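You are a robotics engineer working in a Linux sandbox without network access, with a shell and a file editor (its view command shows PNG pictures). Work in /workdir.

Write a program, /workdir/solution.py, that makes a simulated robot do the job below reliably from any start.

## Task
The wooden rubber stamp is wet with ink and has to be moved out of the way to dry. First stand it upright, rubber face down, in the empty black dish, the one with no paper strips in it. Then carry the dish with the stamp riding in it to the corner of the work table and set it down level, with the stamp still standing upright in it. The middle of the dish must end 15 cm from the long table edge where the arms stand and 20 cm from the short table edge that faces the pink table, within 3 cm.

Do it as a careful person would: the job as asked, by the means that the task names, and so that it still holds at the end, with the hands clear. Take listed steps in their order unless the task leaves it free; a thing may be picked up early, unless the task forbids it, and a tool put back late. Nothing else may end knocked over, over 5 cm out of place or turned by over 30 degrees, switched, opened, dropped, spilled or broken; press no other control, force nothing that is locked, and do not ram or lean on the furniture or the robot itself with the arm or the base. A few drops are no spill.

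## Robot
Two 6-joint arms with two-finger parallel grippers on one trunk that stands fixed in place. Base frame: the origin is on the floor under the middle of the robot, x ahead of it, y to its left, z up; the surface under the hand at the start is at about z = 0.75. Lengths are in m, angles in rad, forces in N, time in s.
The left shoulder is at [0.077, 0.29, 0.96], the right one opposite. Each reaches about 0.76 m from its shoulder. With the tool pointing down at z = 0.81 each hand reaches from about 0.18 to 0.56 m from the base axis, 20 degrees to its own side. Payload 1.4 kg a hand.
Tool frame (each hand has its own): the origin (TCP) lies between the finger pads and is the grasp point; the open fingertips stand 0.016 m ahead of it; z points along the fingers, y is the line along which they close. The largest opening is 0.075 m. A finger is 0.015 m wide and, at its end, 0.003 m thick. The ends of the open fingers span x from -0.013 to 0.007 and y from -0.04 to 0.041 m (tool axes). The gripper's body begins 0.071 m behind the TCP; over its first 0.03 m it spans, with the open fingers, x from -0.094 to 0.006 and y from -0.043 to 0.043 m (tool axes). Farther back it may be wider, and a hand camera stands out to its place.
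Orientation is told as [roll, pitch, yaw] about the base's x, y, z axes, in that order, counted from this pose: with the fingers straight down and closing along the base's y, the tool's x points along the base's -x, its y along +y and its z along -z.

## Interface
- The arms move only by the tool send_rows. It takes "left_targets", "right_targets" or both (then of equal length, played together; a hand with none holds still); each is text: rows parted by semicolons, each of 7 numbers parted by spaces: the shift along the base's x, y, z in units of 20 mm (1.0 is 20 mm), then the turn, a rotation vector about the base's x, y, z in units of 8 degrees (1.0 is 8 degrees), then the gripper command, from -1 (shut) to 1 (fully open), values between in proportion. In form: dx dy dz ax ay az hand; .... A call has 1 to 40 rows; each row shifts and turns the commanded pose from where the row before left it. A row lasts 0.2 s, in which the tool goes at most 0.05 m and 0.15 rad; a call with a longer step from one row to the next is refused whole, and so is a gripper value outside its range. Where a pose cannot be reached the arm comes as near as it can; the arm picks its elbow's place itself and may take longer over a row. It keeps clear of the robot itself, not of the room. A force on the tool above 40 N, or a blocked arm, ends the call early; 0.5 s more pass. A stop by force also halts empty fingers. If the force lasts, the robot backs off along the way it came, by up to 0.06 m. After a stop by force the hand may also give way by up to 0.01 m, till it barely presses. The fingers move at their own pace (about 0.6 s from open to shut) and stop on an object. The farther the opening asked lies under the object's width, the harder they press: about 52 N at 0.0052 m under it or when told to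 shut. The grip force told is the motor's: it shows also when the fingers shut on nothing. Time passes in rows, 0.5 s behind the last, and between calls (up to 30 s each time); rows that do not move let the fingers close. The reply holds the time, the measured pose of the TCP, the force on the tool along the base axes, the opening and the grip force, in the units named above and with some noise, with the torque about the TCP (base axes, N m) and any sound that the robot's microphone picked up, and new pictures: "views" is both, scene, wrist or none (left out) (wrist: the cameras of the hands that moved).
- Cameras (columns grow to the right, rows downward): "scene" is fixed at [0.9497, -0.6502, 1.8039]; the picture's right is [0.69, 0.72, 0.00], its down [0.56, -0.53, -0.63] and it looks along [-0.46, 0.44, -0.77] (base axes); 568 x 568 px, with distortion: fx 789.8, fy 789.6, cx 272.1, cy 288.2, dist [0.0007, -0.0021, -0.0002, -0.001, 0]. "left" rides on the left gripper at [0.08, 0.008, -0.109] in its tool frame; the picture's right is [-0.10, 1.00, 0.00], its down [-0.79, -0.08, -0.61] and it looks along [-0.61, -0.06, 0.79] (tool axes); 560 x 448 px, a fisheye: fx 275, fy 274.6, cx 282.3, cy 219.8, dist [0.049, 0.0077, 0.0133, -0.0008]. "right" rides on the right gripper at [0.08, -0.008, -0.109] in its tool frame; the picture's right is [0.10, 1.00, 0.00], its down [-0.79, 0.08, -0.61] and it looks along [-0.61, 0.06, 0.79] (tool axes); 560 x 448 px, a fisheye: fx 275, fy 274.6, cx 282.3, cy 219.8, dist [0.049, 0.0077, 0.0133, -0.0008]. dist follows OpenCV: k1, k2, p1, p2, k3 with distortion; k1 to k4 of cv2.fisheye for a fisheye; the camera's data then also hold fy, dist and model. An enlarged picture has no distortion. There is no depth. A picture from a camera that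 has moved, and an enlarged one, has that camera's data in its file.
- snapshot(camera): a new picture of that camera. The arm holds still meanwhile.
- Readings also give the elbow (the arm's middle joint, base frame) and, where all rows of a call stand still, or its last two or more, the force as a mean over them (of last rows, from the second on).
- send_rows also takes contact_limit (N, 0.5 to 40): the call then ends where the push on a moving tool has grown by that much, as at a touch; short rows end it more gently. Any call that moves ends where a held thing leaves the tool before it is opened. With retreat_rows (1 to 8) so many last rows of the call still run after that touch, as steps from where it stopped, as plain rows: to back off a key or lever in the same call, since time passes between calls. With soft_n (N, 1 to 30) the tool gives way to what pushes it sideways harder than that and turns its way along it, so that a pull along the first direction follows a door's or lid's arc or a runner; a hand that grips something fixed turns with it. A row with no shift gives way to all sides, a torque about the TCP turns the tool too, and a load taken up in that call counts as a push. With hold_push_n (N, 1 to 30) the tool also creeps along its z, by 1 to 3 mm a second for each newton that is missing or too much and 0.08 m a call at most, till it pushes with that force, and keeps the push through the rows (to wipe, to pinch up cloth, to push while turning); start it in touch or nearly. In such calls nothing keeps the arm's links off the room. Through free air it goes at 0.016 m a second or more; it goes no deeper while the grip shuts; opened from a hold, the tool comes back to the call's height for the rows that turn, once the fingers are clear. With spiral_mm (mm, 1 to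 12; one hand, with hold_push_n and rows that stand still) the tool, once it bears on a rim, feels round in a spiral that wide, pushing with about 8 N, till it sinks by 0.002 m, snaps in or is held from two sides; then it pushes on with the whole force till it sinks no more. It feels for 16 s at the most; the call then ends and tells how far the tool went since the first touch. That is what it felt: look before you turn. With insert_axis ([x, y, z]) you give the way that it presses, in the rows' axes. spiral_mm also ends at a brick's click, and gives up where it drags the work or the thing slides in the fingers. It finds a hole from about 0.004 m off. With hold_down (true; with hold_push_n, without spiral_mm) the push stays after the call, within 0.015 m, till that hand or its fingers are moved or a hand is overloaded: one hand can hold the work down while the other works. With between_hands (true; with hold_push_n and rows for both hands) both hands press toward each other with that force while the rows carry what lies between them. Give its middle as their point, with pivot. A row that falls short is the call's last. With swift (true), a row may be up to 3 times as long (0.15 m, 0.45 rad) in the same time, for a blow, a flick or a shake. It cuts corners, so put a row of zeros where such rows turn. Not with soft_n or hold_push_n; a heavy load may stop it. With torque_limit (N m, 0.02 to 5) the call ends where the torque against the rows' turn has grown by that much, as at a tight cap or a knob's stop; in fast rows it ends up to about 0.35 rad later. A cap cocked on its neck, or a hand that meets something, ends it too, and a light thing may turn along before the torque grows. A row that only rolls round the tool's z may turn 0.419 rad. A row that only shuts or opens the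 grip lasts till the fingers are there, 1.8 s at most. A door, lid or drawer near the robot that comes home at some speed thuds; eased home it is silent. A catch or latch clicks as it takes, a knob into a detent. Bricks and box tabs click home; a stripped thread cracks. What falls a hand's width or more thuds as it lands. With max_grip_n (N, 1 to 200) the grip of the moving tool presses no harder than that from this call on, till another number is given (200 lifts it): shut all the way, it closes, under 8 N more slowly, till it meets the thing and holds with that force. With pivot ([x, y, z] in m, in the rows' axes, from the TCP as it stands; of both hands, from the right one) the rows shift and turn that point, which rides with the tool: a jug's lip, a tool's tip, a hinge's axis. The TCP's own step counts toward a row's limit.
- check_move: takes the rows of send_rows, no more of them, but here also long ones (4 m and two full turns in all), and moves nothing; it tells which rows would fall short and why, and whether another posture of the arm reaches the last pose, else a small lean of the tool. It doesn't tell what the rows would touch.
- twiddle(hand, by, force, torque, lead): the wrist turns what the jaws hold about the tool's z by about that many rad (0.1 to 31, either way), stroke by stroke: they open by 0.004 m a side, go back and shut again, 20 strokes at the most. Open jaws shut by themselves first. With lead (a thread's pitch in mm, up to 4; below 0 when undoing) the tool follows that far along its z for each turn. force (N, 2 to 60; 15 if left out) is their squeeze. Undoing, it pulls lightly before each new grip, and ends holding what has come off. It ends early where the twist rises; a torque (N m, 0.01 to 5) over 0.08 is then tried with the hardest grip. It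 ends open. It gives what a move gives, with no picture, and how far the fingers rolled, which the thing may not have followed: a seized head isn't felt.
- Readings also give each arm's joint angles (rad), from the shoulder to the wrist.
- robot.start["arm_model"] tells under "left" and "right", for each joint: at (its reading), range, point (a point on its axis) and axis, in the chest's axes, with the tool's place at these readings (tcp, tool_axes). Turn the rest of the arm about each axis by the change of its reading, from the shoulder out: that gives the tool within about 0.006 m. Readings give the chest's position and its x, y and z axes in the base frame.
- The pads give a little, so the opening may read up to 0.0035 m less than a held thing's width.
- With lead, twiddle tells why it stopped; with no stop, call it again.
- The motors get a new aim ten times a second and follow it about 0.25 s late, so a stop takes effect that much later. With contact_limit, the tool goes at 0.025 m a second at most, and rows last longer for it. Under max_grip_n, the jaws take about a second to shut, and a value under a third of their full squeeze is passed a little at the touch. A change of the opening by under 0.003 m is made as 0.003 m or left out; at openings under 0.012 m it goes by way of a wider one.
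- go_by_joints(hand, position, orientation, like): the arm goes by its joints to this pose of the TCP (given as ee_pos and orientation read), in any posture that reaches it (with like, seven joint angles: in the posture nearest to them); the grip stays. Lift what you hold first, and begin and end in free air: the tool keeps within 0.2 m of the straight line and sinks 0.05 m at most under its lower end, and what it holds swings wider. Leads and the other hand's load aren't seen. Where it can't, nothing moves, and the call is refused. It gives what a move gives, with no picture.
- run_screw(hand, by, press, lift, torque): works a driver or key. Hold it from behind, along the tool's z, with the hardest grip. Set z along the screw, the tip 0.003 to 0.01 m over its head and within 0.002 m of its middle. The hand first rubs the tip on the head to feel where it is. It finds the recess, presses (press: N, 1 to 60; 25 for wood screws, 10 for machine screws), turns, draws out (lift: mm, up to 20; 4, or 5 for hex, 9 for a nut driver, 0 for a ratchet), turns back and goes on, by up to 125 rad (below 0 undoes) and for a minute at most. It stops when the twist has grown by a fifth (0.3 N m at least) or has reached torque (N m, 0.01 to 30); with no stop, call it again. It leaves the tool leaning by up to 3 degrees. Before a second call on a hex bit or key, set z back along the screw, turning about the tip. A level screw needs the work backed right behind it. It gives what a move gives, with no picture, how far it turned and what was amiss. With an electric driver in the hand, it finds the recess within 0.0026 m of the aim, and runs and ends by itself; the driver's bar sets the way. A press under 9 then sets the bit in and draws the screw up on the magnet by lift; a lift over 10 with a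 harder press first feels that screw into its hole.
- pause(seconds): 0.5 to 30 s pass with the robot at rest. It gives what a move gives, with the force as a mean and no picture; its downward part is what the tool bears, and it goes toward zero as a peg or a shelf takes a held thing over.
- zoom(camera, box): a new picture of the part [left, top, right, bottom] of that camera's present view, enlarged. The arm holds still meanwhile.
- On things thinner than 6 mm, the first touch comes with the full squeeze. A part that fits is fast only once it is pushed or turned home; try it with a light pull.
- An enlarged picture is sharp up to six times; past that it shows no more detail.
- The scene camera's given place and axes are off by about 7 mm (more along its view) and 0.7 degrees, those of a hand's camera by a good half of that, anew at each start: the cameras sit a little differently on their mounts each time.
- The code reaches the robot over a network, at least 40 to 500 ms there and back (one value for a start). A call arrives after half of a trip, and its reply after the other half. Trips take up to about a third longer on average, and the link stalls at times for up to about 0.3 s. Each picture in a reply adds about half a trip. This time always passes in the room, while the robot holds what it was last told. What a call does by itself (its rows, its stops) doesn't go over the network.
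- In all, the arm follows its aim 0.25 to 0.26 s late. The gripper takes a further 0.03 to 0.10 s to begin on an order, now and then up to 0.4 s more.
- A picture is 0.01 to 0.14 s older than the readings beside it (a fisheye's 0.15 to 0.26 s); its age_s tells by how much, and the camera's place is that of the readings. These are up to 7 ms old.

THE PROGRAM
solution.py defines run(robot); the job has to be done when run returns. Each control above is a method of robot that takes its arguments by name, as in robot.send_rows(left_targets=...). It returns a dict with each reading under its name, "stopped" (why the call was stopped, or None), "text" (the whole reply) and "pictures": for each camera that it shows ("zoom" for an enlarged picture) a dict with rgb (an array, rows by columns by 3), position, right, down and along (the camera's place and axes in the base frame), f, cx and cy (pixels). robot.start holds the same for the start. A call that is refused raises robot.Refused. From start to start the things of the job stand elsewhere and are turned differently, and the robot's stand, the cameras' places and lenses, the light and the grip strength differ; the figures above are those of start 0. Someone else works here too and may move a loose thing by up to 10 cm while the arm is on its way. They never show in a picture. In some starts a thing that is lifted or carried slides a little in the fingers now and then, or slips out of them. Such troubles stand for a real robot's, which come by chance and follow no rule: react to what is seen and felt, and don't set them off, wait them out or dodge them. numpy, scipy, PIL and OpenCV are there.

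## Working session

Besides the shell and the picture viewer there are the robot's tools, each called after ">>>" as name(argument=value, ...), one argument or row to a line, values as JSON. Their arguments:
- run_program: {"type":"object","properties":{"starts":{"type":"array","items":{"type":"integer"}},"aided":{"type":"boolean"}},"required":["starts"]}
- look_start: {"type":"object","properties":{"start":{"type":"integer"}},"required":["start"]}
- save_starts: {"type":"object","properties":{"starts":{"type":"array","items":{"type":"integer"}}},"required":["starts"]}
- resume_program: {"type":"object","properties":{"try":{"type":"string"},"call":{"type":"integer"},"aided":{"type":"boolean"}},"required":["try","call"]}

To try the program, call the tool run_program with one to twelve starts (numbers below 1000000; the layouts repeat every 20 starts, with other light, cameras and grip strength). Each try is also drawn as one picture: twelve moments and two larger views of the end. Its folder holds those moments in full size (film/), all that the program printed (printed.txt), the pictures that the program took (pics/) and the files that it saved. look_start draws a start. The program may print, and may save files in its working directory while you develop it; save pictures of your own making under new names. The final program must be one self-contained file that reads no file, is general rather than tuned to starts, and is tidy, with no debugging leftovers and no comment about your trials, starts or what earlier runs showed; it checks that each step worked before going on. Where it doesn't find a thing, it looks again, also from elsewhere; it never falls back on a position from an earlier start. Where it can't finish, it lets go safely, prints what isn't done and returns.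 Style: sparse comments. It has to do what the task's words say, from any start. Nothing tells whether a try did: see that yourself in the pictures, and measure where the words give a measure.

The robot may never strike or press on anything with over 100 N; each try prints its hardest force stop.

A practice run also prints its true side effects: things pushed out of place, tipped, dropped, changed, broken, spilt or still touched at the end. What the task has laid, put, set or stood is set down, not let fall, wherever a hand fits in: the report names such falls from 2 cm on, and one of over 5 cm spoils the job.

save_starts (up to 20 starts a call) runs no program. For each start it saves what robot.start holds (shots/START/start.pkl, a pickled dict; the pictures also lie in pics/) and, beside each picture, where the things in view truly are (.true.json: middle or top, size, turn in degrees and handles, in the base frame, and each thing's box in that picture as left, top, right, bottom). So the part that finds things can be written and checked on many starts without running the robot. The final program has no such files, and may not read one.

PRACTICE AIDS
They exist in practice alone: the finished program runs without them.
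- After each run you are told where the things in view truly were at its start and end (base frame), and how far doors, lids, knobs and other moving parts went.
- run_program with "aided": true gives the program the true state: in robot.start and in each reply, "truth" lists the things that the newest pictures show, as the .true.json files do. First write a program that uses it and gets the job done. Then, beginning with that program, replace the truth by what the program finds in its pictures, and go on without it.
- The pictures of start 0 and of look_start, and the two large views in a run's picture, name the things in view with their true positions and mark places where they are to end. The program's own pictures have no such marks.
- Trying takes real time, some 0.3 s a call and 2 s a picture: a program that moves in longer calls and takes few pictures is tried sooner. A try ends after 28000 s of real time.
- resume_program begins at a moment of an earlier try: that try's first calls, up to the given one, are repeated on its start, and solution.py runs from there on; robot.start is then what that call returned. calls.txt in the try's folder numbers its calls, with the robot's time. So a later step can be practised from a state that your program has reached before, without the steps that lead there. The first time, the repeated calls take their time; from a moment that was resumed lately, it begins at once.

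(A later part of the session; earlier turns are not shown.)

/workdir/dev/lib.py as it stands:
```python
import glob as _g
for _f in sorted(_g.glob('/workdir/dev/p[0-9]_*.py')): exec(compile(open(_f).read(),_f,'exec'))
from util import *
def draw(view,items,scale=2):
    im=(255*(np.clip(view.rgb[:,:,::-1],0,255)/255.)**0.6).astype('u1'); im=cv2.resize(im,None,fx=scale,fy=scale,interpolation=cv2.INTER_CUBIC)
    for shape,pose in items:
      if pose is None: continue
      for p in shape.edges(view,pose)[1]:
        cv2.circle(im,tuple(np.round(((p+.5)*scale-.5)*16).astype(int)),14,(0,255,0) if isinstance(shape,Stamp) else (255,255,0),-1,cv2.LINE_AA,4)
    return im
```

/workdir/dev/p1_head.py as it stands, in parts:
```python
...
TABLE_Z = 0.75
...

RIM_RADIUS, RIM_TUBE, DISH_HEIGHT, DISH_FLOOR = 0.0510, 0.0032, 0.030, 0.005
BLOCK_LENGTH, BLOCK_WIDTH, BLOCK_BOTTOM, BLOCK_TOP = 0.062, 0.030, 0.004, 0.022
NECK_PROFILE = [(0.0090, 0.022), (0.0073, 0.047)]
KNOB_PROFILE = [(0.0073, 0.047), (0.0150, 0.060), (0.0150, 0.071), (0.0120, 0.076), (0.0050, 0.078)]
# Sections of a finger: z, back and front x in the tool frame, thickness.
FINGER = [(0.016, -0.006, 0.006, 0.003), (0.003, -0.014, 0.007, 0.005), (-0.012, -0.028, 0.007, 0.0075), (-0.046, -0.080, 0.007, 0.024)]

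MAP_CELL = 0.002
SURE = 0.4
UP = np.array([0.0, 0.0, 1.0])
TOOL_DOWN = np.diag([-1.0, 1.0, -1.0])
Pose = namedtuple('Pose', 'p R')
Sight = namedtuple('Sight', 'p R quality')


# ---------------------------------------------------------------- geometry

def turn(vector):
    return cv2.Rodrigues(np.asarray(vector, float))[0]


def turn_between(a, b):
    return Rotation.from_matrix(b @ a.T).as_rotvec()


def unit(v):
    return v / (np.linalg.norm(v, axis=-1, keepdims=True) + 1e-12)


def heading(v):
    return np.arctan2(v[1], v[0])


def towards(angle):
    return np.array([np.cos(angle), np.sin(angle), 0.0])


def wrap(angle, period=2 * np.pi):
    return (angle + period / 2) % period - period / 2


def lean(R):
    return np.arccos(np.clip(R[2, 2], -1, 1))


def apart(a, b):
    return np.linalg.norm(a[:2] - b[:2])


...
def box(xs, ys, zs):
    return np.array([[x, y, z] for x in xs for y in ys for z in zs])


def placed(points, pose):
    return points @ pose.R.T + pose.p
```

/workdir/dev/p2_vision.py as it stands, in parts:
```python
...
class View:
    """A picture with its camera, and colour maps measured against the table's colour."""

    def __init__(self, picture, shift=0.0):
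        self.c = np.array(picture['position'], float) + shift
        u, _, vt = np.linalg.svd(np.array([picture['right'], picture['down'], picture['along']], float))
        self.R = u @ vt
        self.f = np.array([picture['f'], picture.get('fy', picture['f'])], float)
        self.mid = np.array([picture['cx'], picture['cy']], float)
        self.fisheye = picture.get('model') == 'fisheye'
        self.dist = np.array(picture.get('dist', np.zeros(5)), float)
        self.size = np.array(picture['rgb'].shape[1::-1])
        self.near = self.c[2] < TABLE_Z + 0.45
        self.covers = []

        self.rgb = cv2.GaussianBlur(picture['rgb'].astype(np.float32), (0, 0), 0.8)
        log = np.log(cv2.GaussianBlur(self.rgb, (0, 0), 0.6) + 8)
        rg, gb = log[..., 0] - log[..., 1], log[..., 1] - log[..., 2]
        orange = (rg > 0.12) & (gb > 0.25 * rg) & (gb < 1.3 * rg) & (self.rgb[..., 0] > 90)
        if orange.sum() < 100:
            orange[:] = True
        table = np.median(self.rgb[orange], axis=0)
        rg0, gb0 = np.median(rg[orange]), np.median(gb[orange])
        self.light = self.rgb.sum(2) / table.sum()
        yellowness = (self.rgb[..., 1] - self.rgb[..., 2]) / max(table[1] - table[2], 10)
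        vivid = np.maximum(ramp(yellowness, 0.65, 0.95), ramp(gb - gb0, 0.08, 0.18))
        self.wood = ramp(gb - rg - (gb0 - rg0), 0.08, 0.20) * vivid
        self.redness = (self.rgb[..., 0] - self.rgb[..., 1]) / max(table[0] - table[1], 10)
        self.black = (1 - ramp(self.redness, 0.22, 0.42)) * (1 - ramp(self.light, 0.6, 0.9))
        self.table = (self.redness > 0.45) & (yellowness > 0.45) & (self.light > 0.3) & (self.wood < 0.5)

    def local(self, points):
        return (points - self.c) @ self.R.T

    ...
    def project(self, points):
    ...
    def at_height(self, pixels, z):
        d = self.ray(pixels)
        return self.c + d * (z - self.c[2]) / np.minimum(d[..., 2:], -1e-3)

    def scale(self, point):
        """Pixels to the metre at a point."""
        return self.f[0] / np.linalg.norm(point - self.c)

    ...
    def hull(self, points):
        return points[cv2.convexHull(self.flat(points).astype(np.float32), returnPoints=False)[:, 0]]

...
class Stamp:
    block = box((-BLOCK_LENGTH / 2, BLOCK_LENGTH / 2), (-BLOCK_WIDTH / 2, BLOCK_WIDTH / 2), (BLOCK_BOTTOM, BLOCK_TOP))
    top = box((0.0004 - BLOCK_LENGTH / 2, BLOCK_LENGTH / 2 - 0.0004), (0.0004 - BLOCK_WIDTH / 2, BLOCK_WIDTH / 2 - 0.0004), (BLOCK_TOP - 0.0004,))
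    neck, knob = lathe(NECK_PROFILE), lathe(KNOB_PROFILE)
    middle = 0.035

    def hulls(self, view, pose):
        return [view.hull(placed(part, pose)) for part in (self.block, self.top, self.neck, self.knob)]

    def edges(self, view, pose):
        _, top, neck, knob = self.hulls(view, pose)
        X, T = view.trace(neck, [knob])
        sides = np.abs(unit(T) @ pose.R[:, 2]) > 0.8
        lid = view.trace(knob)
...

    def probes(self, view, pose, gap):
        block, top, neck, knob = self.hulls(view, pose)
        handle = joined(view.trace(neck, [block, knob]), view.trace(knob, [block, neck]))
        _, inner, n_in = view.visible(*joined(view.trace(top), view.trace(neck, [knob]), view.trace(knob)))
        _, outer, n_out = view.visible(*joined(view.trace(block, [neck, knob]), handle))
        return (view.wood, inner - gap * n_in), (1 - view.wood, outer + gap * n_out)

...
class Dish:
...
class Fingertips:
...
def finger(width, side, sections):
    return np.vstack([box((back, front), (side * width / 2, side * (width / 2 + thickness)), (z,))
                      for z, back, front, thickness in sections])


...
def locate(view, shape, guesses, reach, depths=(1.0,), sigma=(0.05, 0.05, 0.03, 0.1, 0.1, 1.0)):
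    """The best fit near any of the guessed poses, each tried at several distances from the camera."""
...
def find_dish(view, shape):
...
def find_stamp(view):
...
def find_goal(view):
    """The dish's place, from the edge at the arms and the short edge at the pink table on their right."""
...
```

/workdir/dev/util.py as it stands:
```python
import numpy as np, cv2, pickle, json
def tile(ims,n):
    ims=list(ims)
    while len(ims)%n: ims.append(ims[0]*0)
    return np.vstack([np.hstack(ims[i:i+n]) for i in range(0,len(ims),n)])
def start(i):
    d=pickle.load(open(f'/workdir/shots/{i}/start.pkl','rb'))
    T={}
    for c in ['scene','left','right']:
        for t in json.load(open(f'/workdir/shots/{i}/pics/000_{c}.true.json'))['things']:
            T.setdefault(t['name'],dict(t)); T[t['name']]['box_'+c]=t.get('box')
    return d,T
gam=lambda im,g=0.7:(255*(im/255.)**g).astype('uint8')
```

```bash
cd /workdir; python3 - <<'EOF'
s=open('dev/p1_head.py').read()
s=s.replace("= 0.0510, 0.0032","= 0.0505, 0.0032")
s=s.replace("[(0.0090, 0.022), (0.0073, 0.047)]","[(0.0088, 0.022), (0.0068, 0.0474)]")
s=s.replace("[(0.0073, 0.047), (0.0150, 0.060), (0.0150, 0.071), (0.0120, 0.076), (0.0050, 0.078)]","[(0.0068, 0.0474), (0.0143, 0.061), (0.0135, 0.0722), (0.0118, 0.0755), (0.005, 0.078)]")
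s=s.replace("FINGER = [(0.016, -0.006, 0.006, 0.003), (0.003, -0.014, 0.007, 0.005), (-0.012, -0.028, 0.007, 0.0075), (-0.046, -0.080, 0.007, 0.024)]",
"FINGER = [(0.016, -0.0055, 0.006, 0.0027), (0.003, -0.014, 0.0066, 0.0045), (-0.012, -0.028, 0.0066, 0.0072),\n          (-0.046, -0.080, 0.007, 0.024)]\nWIDE_OPEN, PAD_SETBACK = 0.075, 0.0004")
s=s.replace("MAP_CELL = 0.002","""KNOB_GRIP = np.array([-0.004, 0.0, 0.059])  # TCP from the stamp's foot: ahead, left, up
RIM_GRIP = np.array([-0.006, 0.0485, 0.026])  # TCP from the dish's foot: ahead, aside, up
RIM_OPENING = 0.020
STAMP_ASIDE = 0.006
STAMP_LIFT, DISH_LIFT = 0.043, 0.028

MAP_CELL = 0.002""")
s=s.replace("""def placed(points, pose):
    return points @ pose.R.T + pose.p
""",'''def placed(points, pose):
    return points @ pose.R.T + pose.p


def compose(a, b):
    return Pose(a.p + a.R @ b.p, a.R @ b.R)


def inverse(a):
    return Pose(-a.p @ a.R, a.R.T)


def shifted(pose, by):
    return Pose(pose.p + by, pose.R)


def righting(R):
    """The shortest turn that makes a frame's z axis vertical."""
    return turn(unit(np.cross(R[:, 2], UP)) * lean(R))


def hand(yaw, pitch):
    """Tool axes with the fingers down, then swung forward by pitch, facing along yaw."""
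    return turn(UP * yaw) @ turn([0, -pitch, 0]) @ TOOL_DOWN
''')
s=s.replace("""Sight = namedtuple('Sight', 'p R quality')
""",'''Sight = namedtuple('Sight', 'p R quality')
Grip = namedtuple('Grip', 'cost arm yaw pitch side')


class Trouble(Exception):
    """A step has gone wrong, and the scene has to be looked at anew."""
''')
open('dev/p1_head.py','w').write(s)
s=open('dev/p2_vision.py').read()
s=s.replace("def __init__(self, picture, shift=0.0):\n        self.c = np.array(picture['position'], float) + shift","def __init__(self, picture):\n        self.c = np.array(picture['position'], float)")
s=s.replace("""    def local(self, points):""",'''    def move(self, by):
        self.c, self.R = placed(self.c, by), self.R @ by.R.T
        self.covers = [(placed(hull, by), margin) for hull, margin in self.covers]

    def local(self, points):''')
s=s.replace("""    return np.vstack([box((back, front), (side * width / 2, side * (width / 2 + thickness)), (z,))
""","""    face = width / 2 + PAD_SETBACK
    return np.vstack([box((back, front), (side * face, side * (face + thickness)), (z,))
""")
s=s.replace("""    def probes(self, view, pose, gap):
        block, top, neck, knob = self.hulls(view, pose)""","""    def hiders(self, view, pose):
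        return [(hull, 0.002) for hull in self.hulls(view, pose)] if pose else []

    def probes(self, view, pose, gap):
        block, top, neck, knob = self.hulls(view, pose)""")
open('dev/p2_vision.py','w').write(s)
EOF
cat > dev/p3_arm.py <<'EOF'
# ---------------------------------------------------------------- arms

class Arm:
    """One arm. Its poses are the motors' readings, turned by the skew that its camera has seen."""

    def __init__(self, robot, name):
        self.robot, self.name, self.reading = robot, name, robot.start
        model = robot.start['arm_model'][name]
        chest = Pose(np.array(robot.start['chest position']), np.array(robot.start['chest axes']).T)
        self.joints = [i for i, axis in enumerate(model['axis']) if np.any(axis)]
        self.at, self.limits, points, axes = (np.array(model[k])[self.joints] for k in ('at', 'range', 'point', 'axis'))
        self.points, self.axes = placed(points, chest), unit(axes @ chest.R.T)
        self.tool = compose(chest, Pose(np.array(model['tcp']), np.array(model['tool_axes']).T))
        self.shoulder = self.points[0]
        self.opening = WIDE_OPEN
        self.skew = np.zeros(3)
        self.mount, self.mount_quality = np.zeros(3), 0.5

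    def chain(self, q):
        link, points, axes = Pose(np.zeros(3), np.eye(3)), [], []
        for point, axis, angle in zip(self.points, self.axes, q - self.at):
            points.append(placed(point, link))
            axes.append(link.R @ axis)
            R = turn(axis * angle)
            link = compose(link, Pose(point - R @ point, R))
        return compose(link, self.tool), np.array(points), np.array(axes)

    def strain(self, pose):
        """How awkward a tool pose is for this arm; infinite where it has no reach to spare."""
        if apart(pose.p, self.shoulder) > 0.70:
            return np.inf
        q = np.array([self.azimuth(pose.p) * self.axes[0, 2], 0.9, 1.3, 0.7, 1.57, 0.0])
        for _ in range(14):
            tool, points, axes = self.chain(q)
            miss = np.r_[pose.p - tool.p, 0.2 * turn_between(tool.R, pose.R)]
            if np.linalg.norm(miss) < 0.001:
                break
            J = np.vstack([np.cross(axes, tool.p - points).T, 0.2 * axes.T])
            step = np.linalg.solve(J.T @ J + 1e-5 * np.eye(6), J.T @ miss)
            q = np.clip(q + step * min(1, 0.6 / np.abs(step).max()), self.limits[:, 0] + 0.15, self.limits[:, 1] - 0.15)
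        elbow, swing, roll = q[2], q[4] - np.pi / 2, q[5]
        if np.linalg.norm(miss) > 0.001 or elbow < 0.65:
            return np.inf
        return 6 * max(0, 1.2 - elbow) ** 2 + swing ** 2 + 0.5 * roll ** 2

    def links(self):
        tool, points, _ = self.chain(np.array(self.reading[self.name + '_joint angles'])[self.joints])
        ends = np.vstack([points, tool.p, placed(np.array([0.08, 0, -0.11]), tool)])
        ball = 0.06 * unit(box((-1, 0, 1), (-1, 0, 1), (-1, 0, 1)))
        return [np.vstack([a + ball, b + ball]) for a, b in zip(ends, ends[1:])]

    def azimuth(self, point):
        return heading(point - self.shoulder)

    def skew_at(self, point):
        return turn(turn(UP * self.azimuth(point)) @ self.skew)

    @property
    def pose(self):
        p = np.array(self.reading[self.name + '_ee_pos'])
        R = Rotation.from_euler('xyz', self.reading[self.name + '_orientation']).as_matrix() @ TOOL_DOWN
        return Pose(p, self.skew_at(p) @ R)

    @property
    def width(self):
        return self.reading[self.name + '_gripper_width']

    def send(self, steps, **options):
        grip = 2 * self.opening / WIDE_OPEN - 1
        rows = [np.r_[step[:3] / 0.02, step[3:] / np.radians(8), grip] for step in steps]
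        text = ';'.join(' '.join(f'{x:.4f}' for x in row) for row in rows)
        try:
            self.reading = self.robot.send_rows(**{self.name + '_targets': text}, **options)
        except self.robot.Refused as refusal:
            raise Trouble(f'a move was refused: {refusal}')
        if self.reading['stopped']:
            raise Trouble(f"the {self.name} arm stopped: {self.reading['stopped']}")

    def nudge(self, shift, spin=np.zeros(3), speed=0.05):
        count = int(min(38, 1 + max(np.linalg.norm(shift) / (0.2 * speed), np.linalg.norm(spin) / 0.08)))
        t = np.linspace(0, 1, count + 1)
        self.send([part * np.r_[shift, spin] for part in np.diff(t * t * (3 - 2 * t))] + [np.zeros(6)])

    def move(self, goal, speed=0.05, within=None):
        """Go straight to a pose; with a tolerance, go on till the soft joints have got there."""
        for _ in range(5 if within else 1):
            now = self.pose
            spin = turn_between(self.skew_at(now.p).T @ now.R, self.skew_at(goal.p).T @ goal.R)
            self.nudge(goal.p - now.p, spin, speed)
            if within and np.linalg.norm(goal.p - self.pose.p) < within:
                break
        if within and np.linalg.norm(goal.p - self.pose.p) > within + 0.01:
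            raise Trouble(f'the {self.name} hand does not get where it should')

    def set_opening(self, opening, **options):
        self.opening = opening
        self.send([np.zeros(6)] * 4, **options)

    def lower(self, gap):
        """Lower a held thing that is about gap above its support, till the arm no longer follows."""
        start = self.pose.p
        lag = 0.0
        for _ in range(int((gap + 0.04) / 0.003)):
            before = self.pose.p[2]
            self.nudge(-0.003 * UP)
            lag = max(0.0, lag + 0.003 - (before - self.pose.p[2]))
            left = gap - (start[2] - self.pose.p[2])
            if lag > 0.006 + 2 * max(0.0, left):
                return
        raise Trouble('the support is not felt')

    def rise(self, z):
        now = self.pose
        if now.p[2] < z:
            self.move(shifted(now, UP * (z - now.p[2])))

    def park(self):
        outward = np.sign(self.shoulder[1]) * 0.55
        goal = Pose(np.r_[(self.shoulder + 0.26 * towards(outward))[:2], TABLE_Z + 0.22], hand(outward / 2, 0.15))
        if np.linalg.norm(goal.p - self.pose.p) > 0.03:
            self.rise(TABLE_Z + 0.12)
            self.move(goal, 0.15)

    def look(self):
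        view = View(self.robot.snapshot(camera=self.name)['pictures'][self.name])
        tool = self.pose
        skew = self.skew_at(tool.p)
        view.move(Pose(tool.p - skew @ tool.p, skew))
        if self.mount_quality < 0.9 and self.width > 0.07:
            tips = locate(view, Fingertips(self.width), [tool], 0.012, (0.94, 1.0, 1.06), [0.01] * 3 + [0.002] * 3)
            if tips.quality > self.mount_quality and np.linalg.norm(tips.p - tool.p) < 0.02:
                self.mount, self.mount_quality = (tool.p - tips.p) @ tool.R, tips.quality
        view.c = view.c + tool.R @ self.mount
        parts = [finger(self.width, side, FINGER[k:k + 2]) for side in (-1, 1) for k in range(3)]
        parts.append(box((-0.094, 0.008), (-0.07, 0.07), (-0.046, -0.12)))
        view.covers = [(view.hull(placed(part, tool)), 0.002) for part in parts]
        return view

    def level_by(self, view, thing):
        """Take a standing thing's axis for the true vertical. Returns the turn that this gives to all in view."""
        R, at = righting(thing.R), self.pose.p
        skew = turn(UP * -self.azimuth(at)) @ turn_between(np.eye(3), R @ self.skew_at(at))
        if np.linalg.norm(skew) > 0.2:
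            raise Trouble('a thing that should stand flat is tilted')
        self.skew = skew * [1, 1, 0]
        change = Pose(at - R @ at, R)
        view.move(change)
        return change


EOF
cat > dev/p4_job.py <<'EOF'
# ---------------------------------------------------------------- choosing grips

def knob_pose(foot, yaw, pitch):
    return Pose(foot + turn(UP * yaw) @ KNOB_GRIP, hand(yaw, pitch))


def rim_pose(foot, yaw, pitch, side):
    """The pinch on the rim that has the dish to the hand's left (side 1) or right (side -1)."""
    return Pose(foot + turn(UP * yaw) @ (RIM_GRIP * [1, -side, 1]), hand(yaw, pitch))


def above(pose, height):
    """A waypoint over a grip, drawn back towards the robot the more the higher it is."""
    ahead = unit(np.cross(pose.R[:, 1], UP))
    return shifted(pose, UP * height - 0.6 * max(0.0, height - 0.045) * ahead)


def room_for_finger(pose, stamp):
    """The gap between the stamp and the fingers, open for the rim."""
    points = placed(Stamp.surface, compose(inverse(pose), stamp))
    z, back, front, thickness = np.array(FINGER[::-1]).T
    depth = points[:, 2]
    aside = np.abs(points[:, 1]) - RIM_OPENING / 2 - np.interp(depth, z, thickness)
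    along = np.maximum(points[:, 0] - np.interp(depth, z, front), np.interp(depth, z, back) - points[:, 0])
    return np.maximum.reduce([aside, along, depth - z[-1]]).min()


def pitch_cost(pitch):
    return 3 * (pitch - np.radians(22)) ** 2


def rim_grips(arm, foot, stamp=None):
    grips = []
    for yaw in arm.azimuth(foot) + np.radians(np.arange(-90, 91, 15)):
        for pitch in np.radians([15, 25, 35]):
            for side in (1, -1):
                pose = rim_pose(foot, yaw, pitch, side)
                room = room_for_finger(pose, stamp) if stamp else 0.008
                if room > 0.001:
                    cost = arm.strain(shifted(pose, 0.04 * UP)) + pitch_cost(pitch) + 300 * max(0.0, 0.007 - room)
                    grips.append(Grip(cost, arm, yaw, pitch, side))
    return sorted((grip for grip in grips if grip.cost < np.inf), key=lambda grip: grip.cost)


def best_yaw(arms, foot, grip):
    """The cost and the yaw with which all these arms best hold the dish at a place."""
    return min((sum(arm.strain(shifted(rim_pose(foot, yaw, grip.pitch, grip.side), 0.04 * UP)) for arm in arms), yaw)
               for yaw in np.radians(np.arange(-75, 76, 15)))


def stamp_spot(dish, grip):
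    """Where in the dish the stamp leaves most room for the pinch on the rim."""
    return dish.p + UP * DISH_FLOOR + grip.side * STAMP_ASIDE * towards(grip.yaw + np.pi / 2)


def stamp_turns(stamp_yaw, grip):
    """Turns that bring the stamp's long side about in line with that pinch, with their costs."""
    least = wrap(grip.yaw - stamp_yaw, np.pi)
    return [(2 * slack ** 2, least + half + slack) for half in (-np.pi, 0, np.pi)
            for slack in np.radians([-24, -12, 0, 12, 24]) if abs(least + half + slack) < 2.2]


def knob_grip(arms, stamp, spot, rim_grip):
    best = None
    for arm in arms:
        for pitch in np.radians([15, 25, 35, 45]):
            yaws = arm.azimuth(stamp.p) + np.radians(np.arange(-84, 85, 12))
            pick = [arm.strain(shifted(knob_pose(stamp.p, yaw, pitch), STAMP_LIFT * UP)) for yaw in yaws]
            ends = arm.azimuth(spot) + np.radians(np.arange(-96, 97, 12))
            drop = [min(99, arm.strain(shifted(knob_pose(spot, yaw, pitch), STAMP_LIFT * UP))) for yaw in ends]
            for yaw, strain in zip(yaws, pick):
                for slack, by in stamp_turns(heading(stamp.R[:, 0]), rim_grip):
                    cost = strain + np.interp(yaw + by, ends, drop, 99, 99) + slack + pitch_cost(pitch)
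                    if cost < (best.cost if best else 10):
                        best = Grip(cost, arm, yaw, pitch, 0)
    return best


def stands_in(stamp, dish):
    local = compose(inverse(dish), stamp)
    return lean(local.R) < np.radians(12) and np.hypot(*local.p[:2]) < 0.022 and abs(local.p[2] - DISH_FLOOR) < 0.012


# ---------------------------------------------------------------- the job

class Job:
    def __init__(self, robot):
        self.robot = robot
        self.arms = self.left, self.right = Arm(robot, 'left'), Arm(robot, 'right')
        self.stamp_done = self.dish_done = False

    # ---- looking

    def scene_view(self, around=None, view=None):
        if around is None:
            picture = self.robot.snapshot(camera='scene')['pictures']['scene']
        else:
            half = int(np.clip(0.11 * view.scale(around), 48, 140))
            u, v = (int(x) for x in np.clip(view.project(around), half, view.size - 1 - half))
            picture = self.robot.zoom(camera='scene', box=[u - half, v - half, u + half, v + half])['pictures']['zoom']
        view = View(picture)
        view.covers = [(view.hull(link), -0.015) for arm in self.arms for link in arm.links()]
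        return view

    @staticmethod
    def on_table(view, thing, shape, z=TABLE_Z):
        """A thing seen from afar, slid along its line of sight to the height that it must have."""
        rise = shape.middle * thing.R[:, 2]
        return Pose(view.at_height(view.project(thing.p + rise), z + rise[2]) - rise, thing.R)

    def survey_from_afar(self):
        view = self.scene_view()
        dish, goal, stamp = find_dish(view, Dish()), find_goal(view), find_stamp(view)
        if dish:
            dish = self.on_table(view, Pose(dish.p, np.eye(3)), Dish)
            close = self.scene_view(dish.p + UP * DISH_HEIGHT, view)
            inner = find_stamp(close)
            if inner and (not stamp or inner.quality > stamp.quality - 0.15):
                stamp = inner
            better = locate(close, Dish(Stamp().hiders(close, inner)), [dish], 0.009, (0.98, 1.0, 1.02))
            if better.quality > SURE:
                dish = self.on_table(close, Pose(better.p, np.eye(3)), Dish)
        if stamp:
            stamp = self.on_table(view, stamp, Stamp)
            if dish and apart(stamp.p, dish.p) < RIM_RADIUS:
                stamp = self.on_table(view, stamp, Stamp, TABLE_Z + DISH_FLOOR)
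        return dish, stamp, goal

    def survey_by_hand(self, arm, at, pitch):
        arm.rise(TABLE_Z + 0.12)
        arm.move(Pose(np.r_[at[:2], TABLE_Z + 0.21], hand(0, pitch)), 0.15)
        arm.set_opening(WIDE_OPEN)
        view = arm.look()
        stamp = find_stamp(view)
        dish = find_dish(view, Dish(Stamp().hiders(view, stamp)))
        if dish:
            change = arm.level_by(view, dish)
            drop = Pose(UP * (TABLE_Z - compose(change, dish).p[2]), np.eye(3))
            view.move(drop)
            dish, stamp = (thing and compose(drop, compose(change, thing)) for thing in (dish, stamp))
        return dish, stamp, find_goal(view)

    def survey(self):
        """The dish, the stamp and the goal, from the scene camera and then from the hands for what is missing."""
        for arm in self.arms:
            arm.park()
        dish, stamp, goal = self.survey_from_afar()
        for arm, x, y, pitch in ((self.right, 0.36, -0.15, 0.1), (self.left, 0.36, 0.2, 0.3), (self.right, 0.34, 0.0, 0.3),
                                 (self.right, 0.42, -0.3, 0.2), (self.left, 0.38, 0.42, 0.3)):
            if dish and stamp and goal is not None:
                break
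            seen = self.survey_by_hand(arm, [x, y], pitch)
            arm.park()
            if seen[0] and seen[1]:
                dish, stamp = seen[:2]
            dish, stamp, goal = dish or seen[0], stamp or seen[1], seen[2] if goal is None else goal
        if not (dish and stamp) or goal is None:
            raise Trouble('not in sight: ' + ('the dish' if not dish else 'the stamp' if not stamp else "the table's corner"))
        return dish, stamp, goal

    @staticmethod
    def see_stamp(view, guess, reach=0.008):
        wide = reach > 0.015
        guesses = [Pose(guess.p, guess.R @ turn(UP * a)) for a in ((-0.2, 0, 0.2) if wide else (0,))]
        stamp = locate(view, Stamp(), guesses, reach, (0.88, 0.94, 1.0, 1.06, 1.12) if wide else (0.96, 1.0, 1.04))
        return stamp if stamp.quality > SURE else None

    @staticmethod
    def see_dish(view, guess, stamp, reach=0.008):
        depths = np.linspace(0.85, 1.15, 11) if reach > 0.015 else np.linspace(0.94, 1.06, 5)
        dish = locate(view, Dish(Stamp().hiders(view, stamp)), [guess], reach, depths)
        return dish if dish.quality > SURE else None

    def see_standing_stamp(self, arm, guess, reach):
        view = arm.look()
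        stamp = self.see_stamp(view, guess, reach)
        if not stamp:
            raise Trouble('the stamp is not where it was')
        return compose(arm.level_by(view, stamp), stamp)

    def see_standing_dish(self, arm, dish, stamp, reach):
        view = arm.look()
        seen = stamp and self.see_stamp(view, stamp, reach)
        dish = self.see_dish(view, dish, seen or stamp, reach)
        if not dish:
            raise Trouble('the dish is not where it was')
        change = arm.level_by(view, dish)
        return compose(change, dish), seen and compose(change, seen)

    # ---- the stamp

    def take_stamp(self, stamp, grip):
        arm = grip.arm
        arm.move(above(knob_pose(stamp.p, grip.yaw, grip.pitch), 0.085), 0.15)
        arm.set_opening(WIDE_OPEN)
        stamp = self.see_standing_stamp(arm, stamp, 0.04)
        for height in (0.04, 0.0, 0.0, 0.0, 0.0):
            arm.move(above(knob_pose(stamp.p, grip.yaw, grip.pitch), height), within=0.004 if height else 0.002)
            stamp = self.see_standing_stamp(arm, stamp, 0.014)
            if np.linalg.norm(knob_pose(stamp.p, grip.yaw, grip.pitch).p - arm.pose.p) < 0.003:
                break
        if np.linalg.norm(knob_pose(stamp.p, grip.yaw, grip.pitch).p - arm.pose.p) > 0.007:
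            raise Trouble('the hand does not get round the knob')
        held = compose(inverse(arm.pose), stamp)
        arm.set_opening(0.0, max_grip_n=30)
        return self.check_stamp(arm, arm.look(), held)

    def check_stamp(self, arm, view, held):
        """The stamp's pose in the fingers."""
        if not 0.02 < arm.width < 0.034:
            raise Trouble('the knob is not between the fingers')
        guess = compose(arm.pose, held)
        stamp = self.see_stamp(view, guess) or self.see_stamp(view, guess, 0.025)
        if not stamp:
            raise Trouble('the stamp has moved in the fingers')
        return compose(inverse(arm.pose), stamp)

    def hold_over(self, arm, held, dish, rim_grip):
        """The stamp's pose in the dish that this arm reaches best."""
        yaw = heading(compose(arm.pose, held).R[:, 0])
        options = [(slack, Pose(stamp_spot(dish, rim_grip), turn(UP * (yaw + by)))) for slack, by in stamp_turns(yaw, rim_grip)]
        costs = [slack + arm.strain(shifted(compose(pose, inverse(held)), (STAMP_LIFT - 0.015) * UP)) for slack, pose in options]
        if min(costs) == np.inf:
            raise Trouble('the dish is out of reach')
        return options[np.argmin(costs)][1].R

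    def bring_stamp(self, arm, held, dish, rim_grip):
        """Carry the stamp over the dish and down into it, steering by the hand's camera."""
        upright = self.hold_over(arm, held, dish, rim_grip)
        heights, seen = [STAMP_LIFT - DISH_FLOOR, 0.026, 0.010], None
        for _ in range(24):
            stamp = compose(arm.pose, held)
            aim = stamp_spot(dish, rim_grip) + UP * heights[0]
            miss = aim - stamp.p
            if seen and np.hypot(*miss[:2]) < 0.0025 and abs(miss[2]) < 0.005:
                heights.pop(0)
                if not heights:
                    return stamp.p[2] - dish.p[2] - DISH_FLOOR, held, dish
                continue
            part = min(1.0, 0.07 / np.hypot(*miss[:2]))
            step = Pose(stamp.p + miss * [part, part, 1], turn(part * turn_between(stamp.R, upright)) @ stamp.R)
            arm.move(compose(step, inverse(held)), within=None if part < 1 else 0.003)

            view = arm.look()
            held = self.check_stamp(arm, view, held)
            stamp = compose(arm.pose, held)
            if apart(stamp.p, dish.p) > 0.15:
                continue
            seen = self.see_dish(view, dish, stamp, 0.012 if seen else 0.04)
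            if seen:
                dish = compose(arm.level_by(view, seen), seen)
            elif apart(stamp.p, dish.p) < 0.08:
                raise Trouble('the dish is not where it was')
        raise Trouble('the stamp does not come to rest over the dish')

    def stand_stamp(self, dish, stamp, grip, rim_grip):
        arm = grip.arm
        held = self.take_stamp(stamp, grip)
        start = arm.pose
        lifted = shifted(start, UP * (STAMP_LIFT - (stamp.p[2] - TABLE_Z)))
        try:
            arm.move(lifted, within=0.004)
            held = self.check_stamp(arm, arm.look(), held)
            gap, held, dish = self.bring_stamp(arm, held, dish, rim_grip)
        except Trouble:
            if arm.width > 0.02:
                arm.rise(lifted.p[2])
                arm.move(lifted, within=0.004)
                arm.move(shifted(start, 0.012 * UP), within=0.003)
                arm.lower(0.012)
            raise
        arm.lower(gap)
        stamp = compose(arm.pose, held)
        arm.set_opening(WIDE_OPEN)
        arm.move(above(arm.pose, 0.06))
        dish, stamp = self.see_standing_dish(arm, dish, stamp, 0.014)
        if not (stamp and stands_in(stamp, dish)):
            raise Trouble('the stamp does not stand in the dish')

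    # ---- the dish

    def take_dish(self, dish, stamp, grip):
        arm = grip.arm

        def pinch(height):
            outward = -grip.side * towards(grip.yaw + np.pi / 2)
            return above(shifted(rim_pose(dish.p, grip.yaw, grip.pitch, grip.side), 0.0015 * outward), height)

        arm.move(pinch(0.11), 0.15)
        arm.set_opening(WIDE_OPEN)
        guess, loaded = dish, stamp is not None
        dish, stamp = self.see_standing_dish(arm, dish, stamp, 0.035)
        offset = (dish.p - guess.p) * [1, 1, 0]
        if loaded and not (stamp and stands_in(stamp, dish)):
            raise Trouble('the stamp does not stand in the dish')
        if loaded and room_for_finger(pinch(0), stamp) < -0.001:
            raise Trouble('the stamp is in the way of the fingers')
        arm.set_opening(RIM_OPENING)
        for height in (0.06, 0.03, 0.0, 0.0, 0.0):
            for _ in range(3):
                arm.move(pinch(height), within=0.002)
                dish, seen = self.see_standing_dish(arm, dish, stamp, 0.012)
                stamp = seen or stamp
                if apart(pinch(height).p, arm.pose.p) < 0.003:
                    break
            if np.linalg.norm(pinch(0).p - arm.pose.p) < 0.003:
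                break
        if np.linalg.norm(pinch(0).p - arm.pose.p) > 0.006:
            raise Trouble('the fingers do not get over the rim')
        held, rider = compose(inverse(arm.pose), dish), stamp and compose(inverse(dish), stamp)
        arm.set_opening(0.0, max_grip_n=45)
        return self.check_dish(arm, held, rider), rider, offset

    def check_dish(self, arm, held, rider):
        """The dish's pose in the fingers."""
        if not 0.0025 < arm.width < 0.015:
            raise Trouble('the rim is not between the fingers')
        view, guess = arm.look(), compose(arm.pose, held)
        stamp = rider and compose(guess, rider)
        dish = self.see_dish(view, guess, stamp) or self.see_dish(view, guess, stamp, 0.02)
        if not dish:
            raise Trouble('the dish has moved in the fingers')
        tilt = righting(guess.R.T @ dish.R).T
        return compose(inverse(arm.pose), Pose(dish.p, guess.R @ tilt))

    def carry_dish(self, dish, stamp, grip, place, yaw):
        arm = grip.arm
        held, rider, offset = self.take_dish(dish, stamp, grip)
        start = compose(arm.pose, held)
        floor = start.p[2]
        end = Pose(np.r_[(place + offset)[:2], floor + DISH_LIFT], turn(UP * (yaw - grip.yaw)) @ righting(start.R) @ start.R)
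        try:
            arm.move(shifted(arm.pose, UP * DISH_LIFT), 0.03, within=0.005)
            for _ in range(14):
                held = self.check_dish(arm, held, rider)
                now = compose(arm.pose, held)
                if apart(now.p, end.p) < 0.005 and lean(now.R) < 0.05:
                    break
                if placed(FINGERTIP, compose(inverse(now), arm.pose))[2] > DISH_HEIGHT - 0.007:
                    raise Trouble('the dish is sliding out of the fingers')
                part = min(1.0, 0.08 / (apart(now.p, end.p) + 1e-6))
                level = righting(now.R) @ now.R
                step = Pose(now.p + (end.p - now.p) * [part, part, 1], turn(part * turn_between(level, end.R)) @ level)
                arm.move(compose(step, inverse(held)))
        finally:
            if arm.width > 0.0025:
                now = compose(arm.pose, held)
                low = Pose(np.r_[now.p[:2], floor + 0.012], righting(now.R) @ now.R)
                arm.move(compose(low, inverse(held)), 0.03, within=0.004)
                arm.lower(compose(arm.pose, held).p[2] - floor)
        arm.set_opening(RIM_OPENING - 0.002)
        arm.move(above(arm.pose, 0.04), 0.03)
        arm.move(above(arm.pose, 0.06))

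    def plan_carry(self, dish, stamp, goal):
        """A grip, and the place and yaw to carry the dish to: the goal, or else where the other arm can take over."""
        halfway = np.array([goal[0] - 0.04, 0.0, TABLE_Z])
        plans = []
        for arm in self.arms:
            for grip in rim_grips(arm, dish.p, stamp)[:6]:
                cost, yaw = best_yaw([arm], goal, grip)
                plans.append((grip.cost + cost, grip, goal, yaw))
                if cost == np.inf and apart(dish.p, halfway) > 0.04:
                    cost, yaw = best_yaw(self.arms, halfway, grip)
                    plans.append((grip.cost + cost + 2, grip, halfway, yaw))
        return min((plan for plan in plans if plan[0] < np.inf), key=lambda plan: plan[0], default=None)

    # ---- the whole

    def let_go(self):
        for arm in self.arms:
            if arm.opening == 0:
                arm.set_opening(0.06 if arm.width > 0.015 else RIM_OPENING - 0.002)
            arm.rise(TABLE_Z + 0.13)

    def inspect(self, goal):
        """The dish, the stamp and the goal as the right hand sees them from over the table's corner."""
        seen = self.survey_by_hand(self.right, goal - [0.09, 0, 0], 0.09)
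        self.right.park()
        return seen

    def advance(self):
        """Do the next step that the scene calls for. True when none is left."""
        dish, stamp, goal = self.survey()
        if apart(dish.p, goal) < 0.06:
            seen = self.inspect(goal)
            if seen[0] and seen[1]:
                dish, stamp, goal = seen[0], seen[1], goal + seen[0].p - dish.p if seen[2] is None else seen[2]
        self.stamp_done = stands_in(stamp, dish)
        self.dish_done = self.stamp_done and apart(dish.p, goal) < 0.025
        if self.stamp_done and apart(dish.p, goal) < 0.016:
            return True

        carry = self.stamp_done and self.plan_carry(dish, stamp, goal)
        if carry:
            self.carry_dish(dish, stamp, *carry[1:])
            return False
        carry = self.plan_carry(dish, None, goal)
        if not carry:
            raise Trouble('the dish is out of reach')
        grip = knob_grip(self.arms, stamp, stamp_spot(dish, carry[1]), carry[1])
        if not grip:
            raise Trouble('no arm reaches both the stamp and the dish')
        self.stand_stamp(dish, stamp, grip, carry[1])
        return False


def run(robot):
    job = Job(robot)
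    for _ in range(14):
        try:
            if job.advance():
                print('Done: the stamp stands in the dish, and the dish at the corner.')
                return
        except Trouble as trouble:
            print(f'Looking again, as {trouble}.')
            try:
                job.let_go()
            except Trouble as second:
                print(f'While letting go, {second}.')
    if not job.stamp_done:
        print('Not done: the stamp does not stand in the dish.')
    if not job.dish_done:
        print('Not done: the dish with the stamp is not at the corner.')
EOF
python3 - <<'EOF'
s=open('/workdir/dev/p2_vision.py').read()
s=s.replace("    middle = 0.035\n","    surface = np.vstack([knob, box(np.linspace(-0.5, 0.5, 17) * BLOCK_LENGTH, np.linspace(-0.5, 0.5, 9) * BLOCK_WIDTH,\n                                   (BLOCK_BOTTOM, BLOCK_TOP))])\n    middle = 0.035\n")
open('/workdir/dev/p2_vision.py','w').write(s)
s=open('/workdir/dev/p1_head.py').read()
s=s.replace("WIDE_OPEN, PAD","FINGERTIP = np.array([0.0, 0.0, FINGER[0][0]])\nWIDE_OPEN, PAD")
open('/workdir/dev/p1_head.py','w').write(s)
EOF
cat > dev/debug_tail.py <<'EOF'


# ======== development logging ========
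import pickle as _pk, traceback as _tb, time as _time
_run = run
_LOG = []; _ST = dict(t=0.0, truth={})
np.set_printoptions(precision=1, suppress=True, linewidth=200)
def _truth(r):
    for t in r.get('truth') or []:
        if t['name'] in ('rubber stamp', 'empty dish'): _ST['truth'][t['name'].split()[1]] = t
def _tr():
    return ' '.join(f"{k}={t['centre']}y{t['yaw']:.0f}t{t['tilt']}" for k, t in _ST['truth'].items())
class _Rec:
    def __init__(s, r): s._r = r; s.start = r.start; s.Refused = r.Refused; _truth(r.start)
    def __getattr__(s, n):
        f = getattr(s._r, n)
        def g(**k):
            r = f(**k); _truth(r); _ST['t'] = r.get('time_s', _ST['t']); _ST['n'] = _ST.get('n', 0) + 1
            if n == 'send_rows':
                h = 'left' if 'left_targets' in k else 'right'
                d = np.array([[float(x) for x in row.split()] for row in k[h + '_targets'].split(';')])
                print(f"      #{_ST['n']} {r['time_s']} {h[0]} d{d[:, :3].sum(0) * 20} a{d[:, 3:6].sum(0) * 8} -> {np.array(r[h + '_ee_pos']) * 1000} F{r[h + '_contact_force']} w{r[h + '_gripper_width']} {r['stopped'] or ''} {[l for l in r['text'].splitlines() if 'sound' in l or 'heard' in l] or ''}")
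            else:
                _ST['pic'] = _ST['n']
            return r
        return g
def _fmt(x):
    if isinstance(x, (Pose, Sight)):
        return f"[{x.p * 1000} y{np.degrees(heading(x.R[:, 0])):.0f} t{np.degrees(np.cross(UP, x.R[:, 2])[:2])}" + (f" q{x.quality:.2f}]" if isinstance(x, Sight) else ']')
    if isinstance(x, Grip): return f"Grip({x.cost:.2f} {x.arm.name} y{np.degrees(x.yaw):.0f} p{np.degrees(x.pitch):.0f} s{x.side})"
    if isinstance(x, tuple): return '(' + ', '.join(map(_fmt, x)) + ')'
    if isinstance(x, np.ndarray): return str(x * 1000) if x.ndim == 1 else 'R'
    if isinstance(x, float): return f'{x:.4f}'
    return str(x)
def _wrap(owner, name, static=False, enter=False):
    f = owner[name] if isinstance(owner, dict) else getattr(owner, name)
    def g(*a, **k):
        if enter: print(f"> {name} #{_ST.get('n', 0)}", ' '.join(_fmt(x) for x in a if isinstance(x, (tuple, np.ndarray, float))))
        r = f(*a, **k)
        print(f"{'<' if enter else '   '} {name} #{_ST.get('n', 0)}: {_fmt(r)} {_tr() if name.startswith(('see_s', 'see_d', 'survey')) else ''}")
        if name in ('see_stamp', 'see_dish'):
            v = a[0]; _LOG.append(dict(n=_ST['pic'], kind=name, c=v.c, R=v.R, guess=tuple(a[1]), out=r and tuple(r), covers=v.covers, truth=dict(_ST['truth'])))
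        return r
    if isinstance(owner, dict): owner[name] = g
    else: setattr(owner, name, staticmethod(g) if static else g)
for _n in ('see_stamp', 'see_dish'): _wrap(Job, _n, True)
for _n in ('survey_from_afar', 'survey_by_hand', 'plan_carry', 'check_dish', 'check_stamp'): _wrap(Job, _n)
for _n in ('take_stamp', 'bring_stamp', 'take_dish', 'carry_dish', 'stand_stamp', 'right_stamp'):
    if hasattr(Job, _n): _wrap(Job, _n, enter=True)
_wrap(Arm, 'lower', enter=True)
_lv = Arm.level_by
def _level(s, v, t):
    r = _lv(s, v, t); print(f"    skew {np.degrees(s.skew)} mount {s.mount * 1000} q{s.mount_quality:.2f} -> {_fmt(compose(r, t))}"); return r
Arm.level_by = _level
def run(robot):
    t0 = _time.process_time()
    try: _run(_Rec(robot))
    finally:
        _pk.dump(_LOG, open('log.pkl', 'wb')); print('cpu', round(_time.process_time() - t0), 'time', _ST['t'])
EOF
cat > dev/build.sh <<'EOF'
cd /workdir; cat dev/p[0-9]_*.py > solution.py
if [ "$1" = dbg ]; then cat dev/debug_tail.py >> solution.py; [ -n "$2" ] && cat "$2" >> solution.py; fi
python3 -c "import solution" && wc -l solution.py
EOF
cat > dev/t5.py <<'EOF'
import sys,time; sys.path.insert(0,'/workdir/dev')
from lib import *
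class Rb: pass
for i in range(20):
    d,T=start(i); r=Rb(); r.start=d; J=Job(r); t0=time.time()
    D=Pose(np.array(T['empty dish']['centre'])-[0,0,.015],np.eye(3)); S=Pose(np.array(T['rubber stamp']['centre'])-[0,0,.039],turn(UP*np.radians(T['rubber stamp']['yaw'])))
    G=np.array(T['work table corner by the pink table']['top'])+[.02,0,0]
    c=J.plan_carry(D,None,G); g=c[1]; t1=time.time(); k=knob_grip(J.arms,S,stamp_spot(D,g),g)
    f=lambda x:f"{x.cost:.2f} {x.arm.name} y{np.degrees(x.yaw-x.arm.azimuth(D.p if x.side else S.p)):.0f} p{np.degrees(x.pitch):.0f} s{x.side}"
    print(i,f'{c[0]:.2f}',f(g),c[2][:2].round(2),round(np.degrees(c[3])),'|',f(k),'room %.4f'%room_for_finger(rim_pose(D.p,g.yaw,g.pitch,g.side),Pose(stamp_spot(D,g),turn(UP*(g.yaw+.4)))),round(t1-t0,1),round(time.time()-t1,1))
EOF
sh dev/build.sh dbg; python3 dev/t5.py
```

```text
1136 solution.py
0 0.01 0.01 right y0 p25 s1 [ 0.45 -0.25] 0 | 0.18 left y-12 p25 s0 room 0.0078 0.6 0.4
1 0.08 0.08 right y15 p25 s-1 [ 0.55 -0.2 ] 15 | 0.44 left y24 p35 s0 room 0.0078 0.5 0.5
2 0.02 0.02 right y0 p25 s-1 [ 0.45 -0.2 ] 15 | 0.49 left y-36 p15 s0 room 0.0078 0.6 0.4
3 2.84 0.01 left y0 p25 s1 [0.51 0.  ] -30 | 0.07 left y12 p25 s0 room 0.0078 0.6 0.4
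4 0.40 0.40 right y-15 p35 s1 [ 0.5  -0.15] 15 | 0.07 left y12 p25 s0 room 0.0102 0.8 0.5
5 0.07 0.07 right y-15 p25 s1 [ 0.45 -0.25] 0 | 0.72 left y36 p25 s0 room 0.0078 0.6 0.4
6 0.16 0.16 right y0 p35 s-1 [ 0.55 -0.2 ] 15 | 0.26 left y12 p25 s0 room 0.0102 0.6 0.3
7 0.02 0.01 right y0 p25 s1 [ 0.5  -0.15] 15 | 0.40 left y-24 p15 s0 room 0.0078 0.6 0.4
8 0.02 0.02 right y0 p25 s-1 [ 0.45 -0.2 ] 15 | 0.24 left y-24 p15 s0 room 0.0078 0.5 0.4
9 0.78 0.78 right y15 p35 s-1 [ 0.5 -0.2] 15 | 0.48 left y24 p35 s0 room 0.0102 0.7 0.4
10 0.16 0.16 right y0 p35 s-1 [ 0.5 -0.2] 15 | 0.24 left y-12 p35 s0 room 0.0102 0.7 0.5
11 1.64 1.64 right y-30 p35 s1 [ 0.5  -0.15] 15 | 0.37 left y24 p15 s0 room 0.0102 0.7 0.5
12 0.18 0.18 right y-15 p35 s1 [ 0.5  -0.15] 15 | 0.09 left y-12 p25 s0 room 0.0102 0.7 0.3
13 0.53 0.52 right y15 p35 s-1 [ 0.5 -0.2] 15 | 0.26 left y-24 p25 s0 room 0.0102 0.7 0.5
14 0.07 0.07 right y-15 p25 s1 [ 0.45 -0.15] 15 | 0.01 left y0 p25 s0 room 0.0078 0.5 0.3
15 0.02 0.01 right y0 p25 s-1 [ 0.45 -0.2 ] 15 | 0.47 left y-24 p25 s0 room 0.0078 0.6 0.4
16 2.64 0.02 left y0 p25 s1 [0.46 0.  ] 0 | 0.14 left y12 p25 s0 room 0.0078 0.7 0.4
17 0.01 0.01 right y0 p25 s1 [ 0.45 -0.25] 0 | 0.23 left y-24 p15 s0 room 0.0078 0.4 0.4
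18 0.01 0.01 right y0 p25 s1 [ 0.45 -0.15] 15 | 0.16 left y-12 p25 s0 room 0.0078 0.5 0.2
19 0.16 0.16 right y0 p35 s-1 [ 0.5 -0.2] 15 | 0.29 left y-24 p25 s0 room 0.0102 0.6 0.3
```

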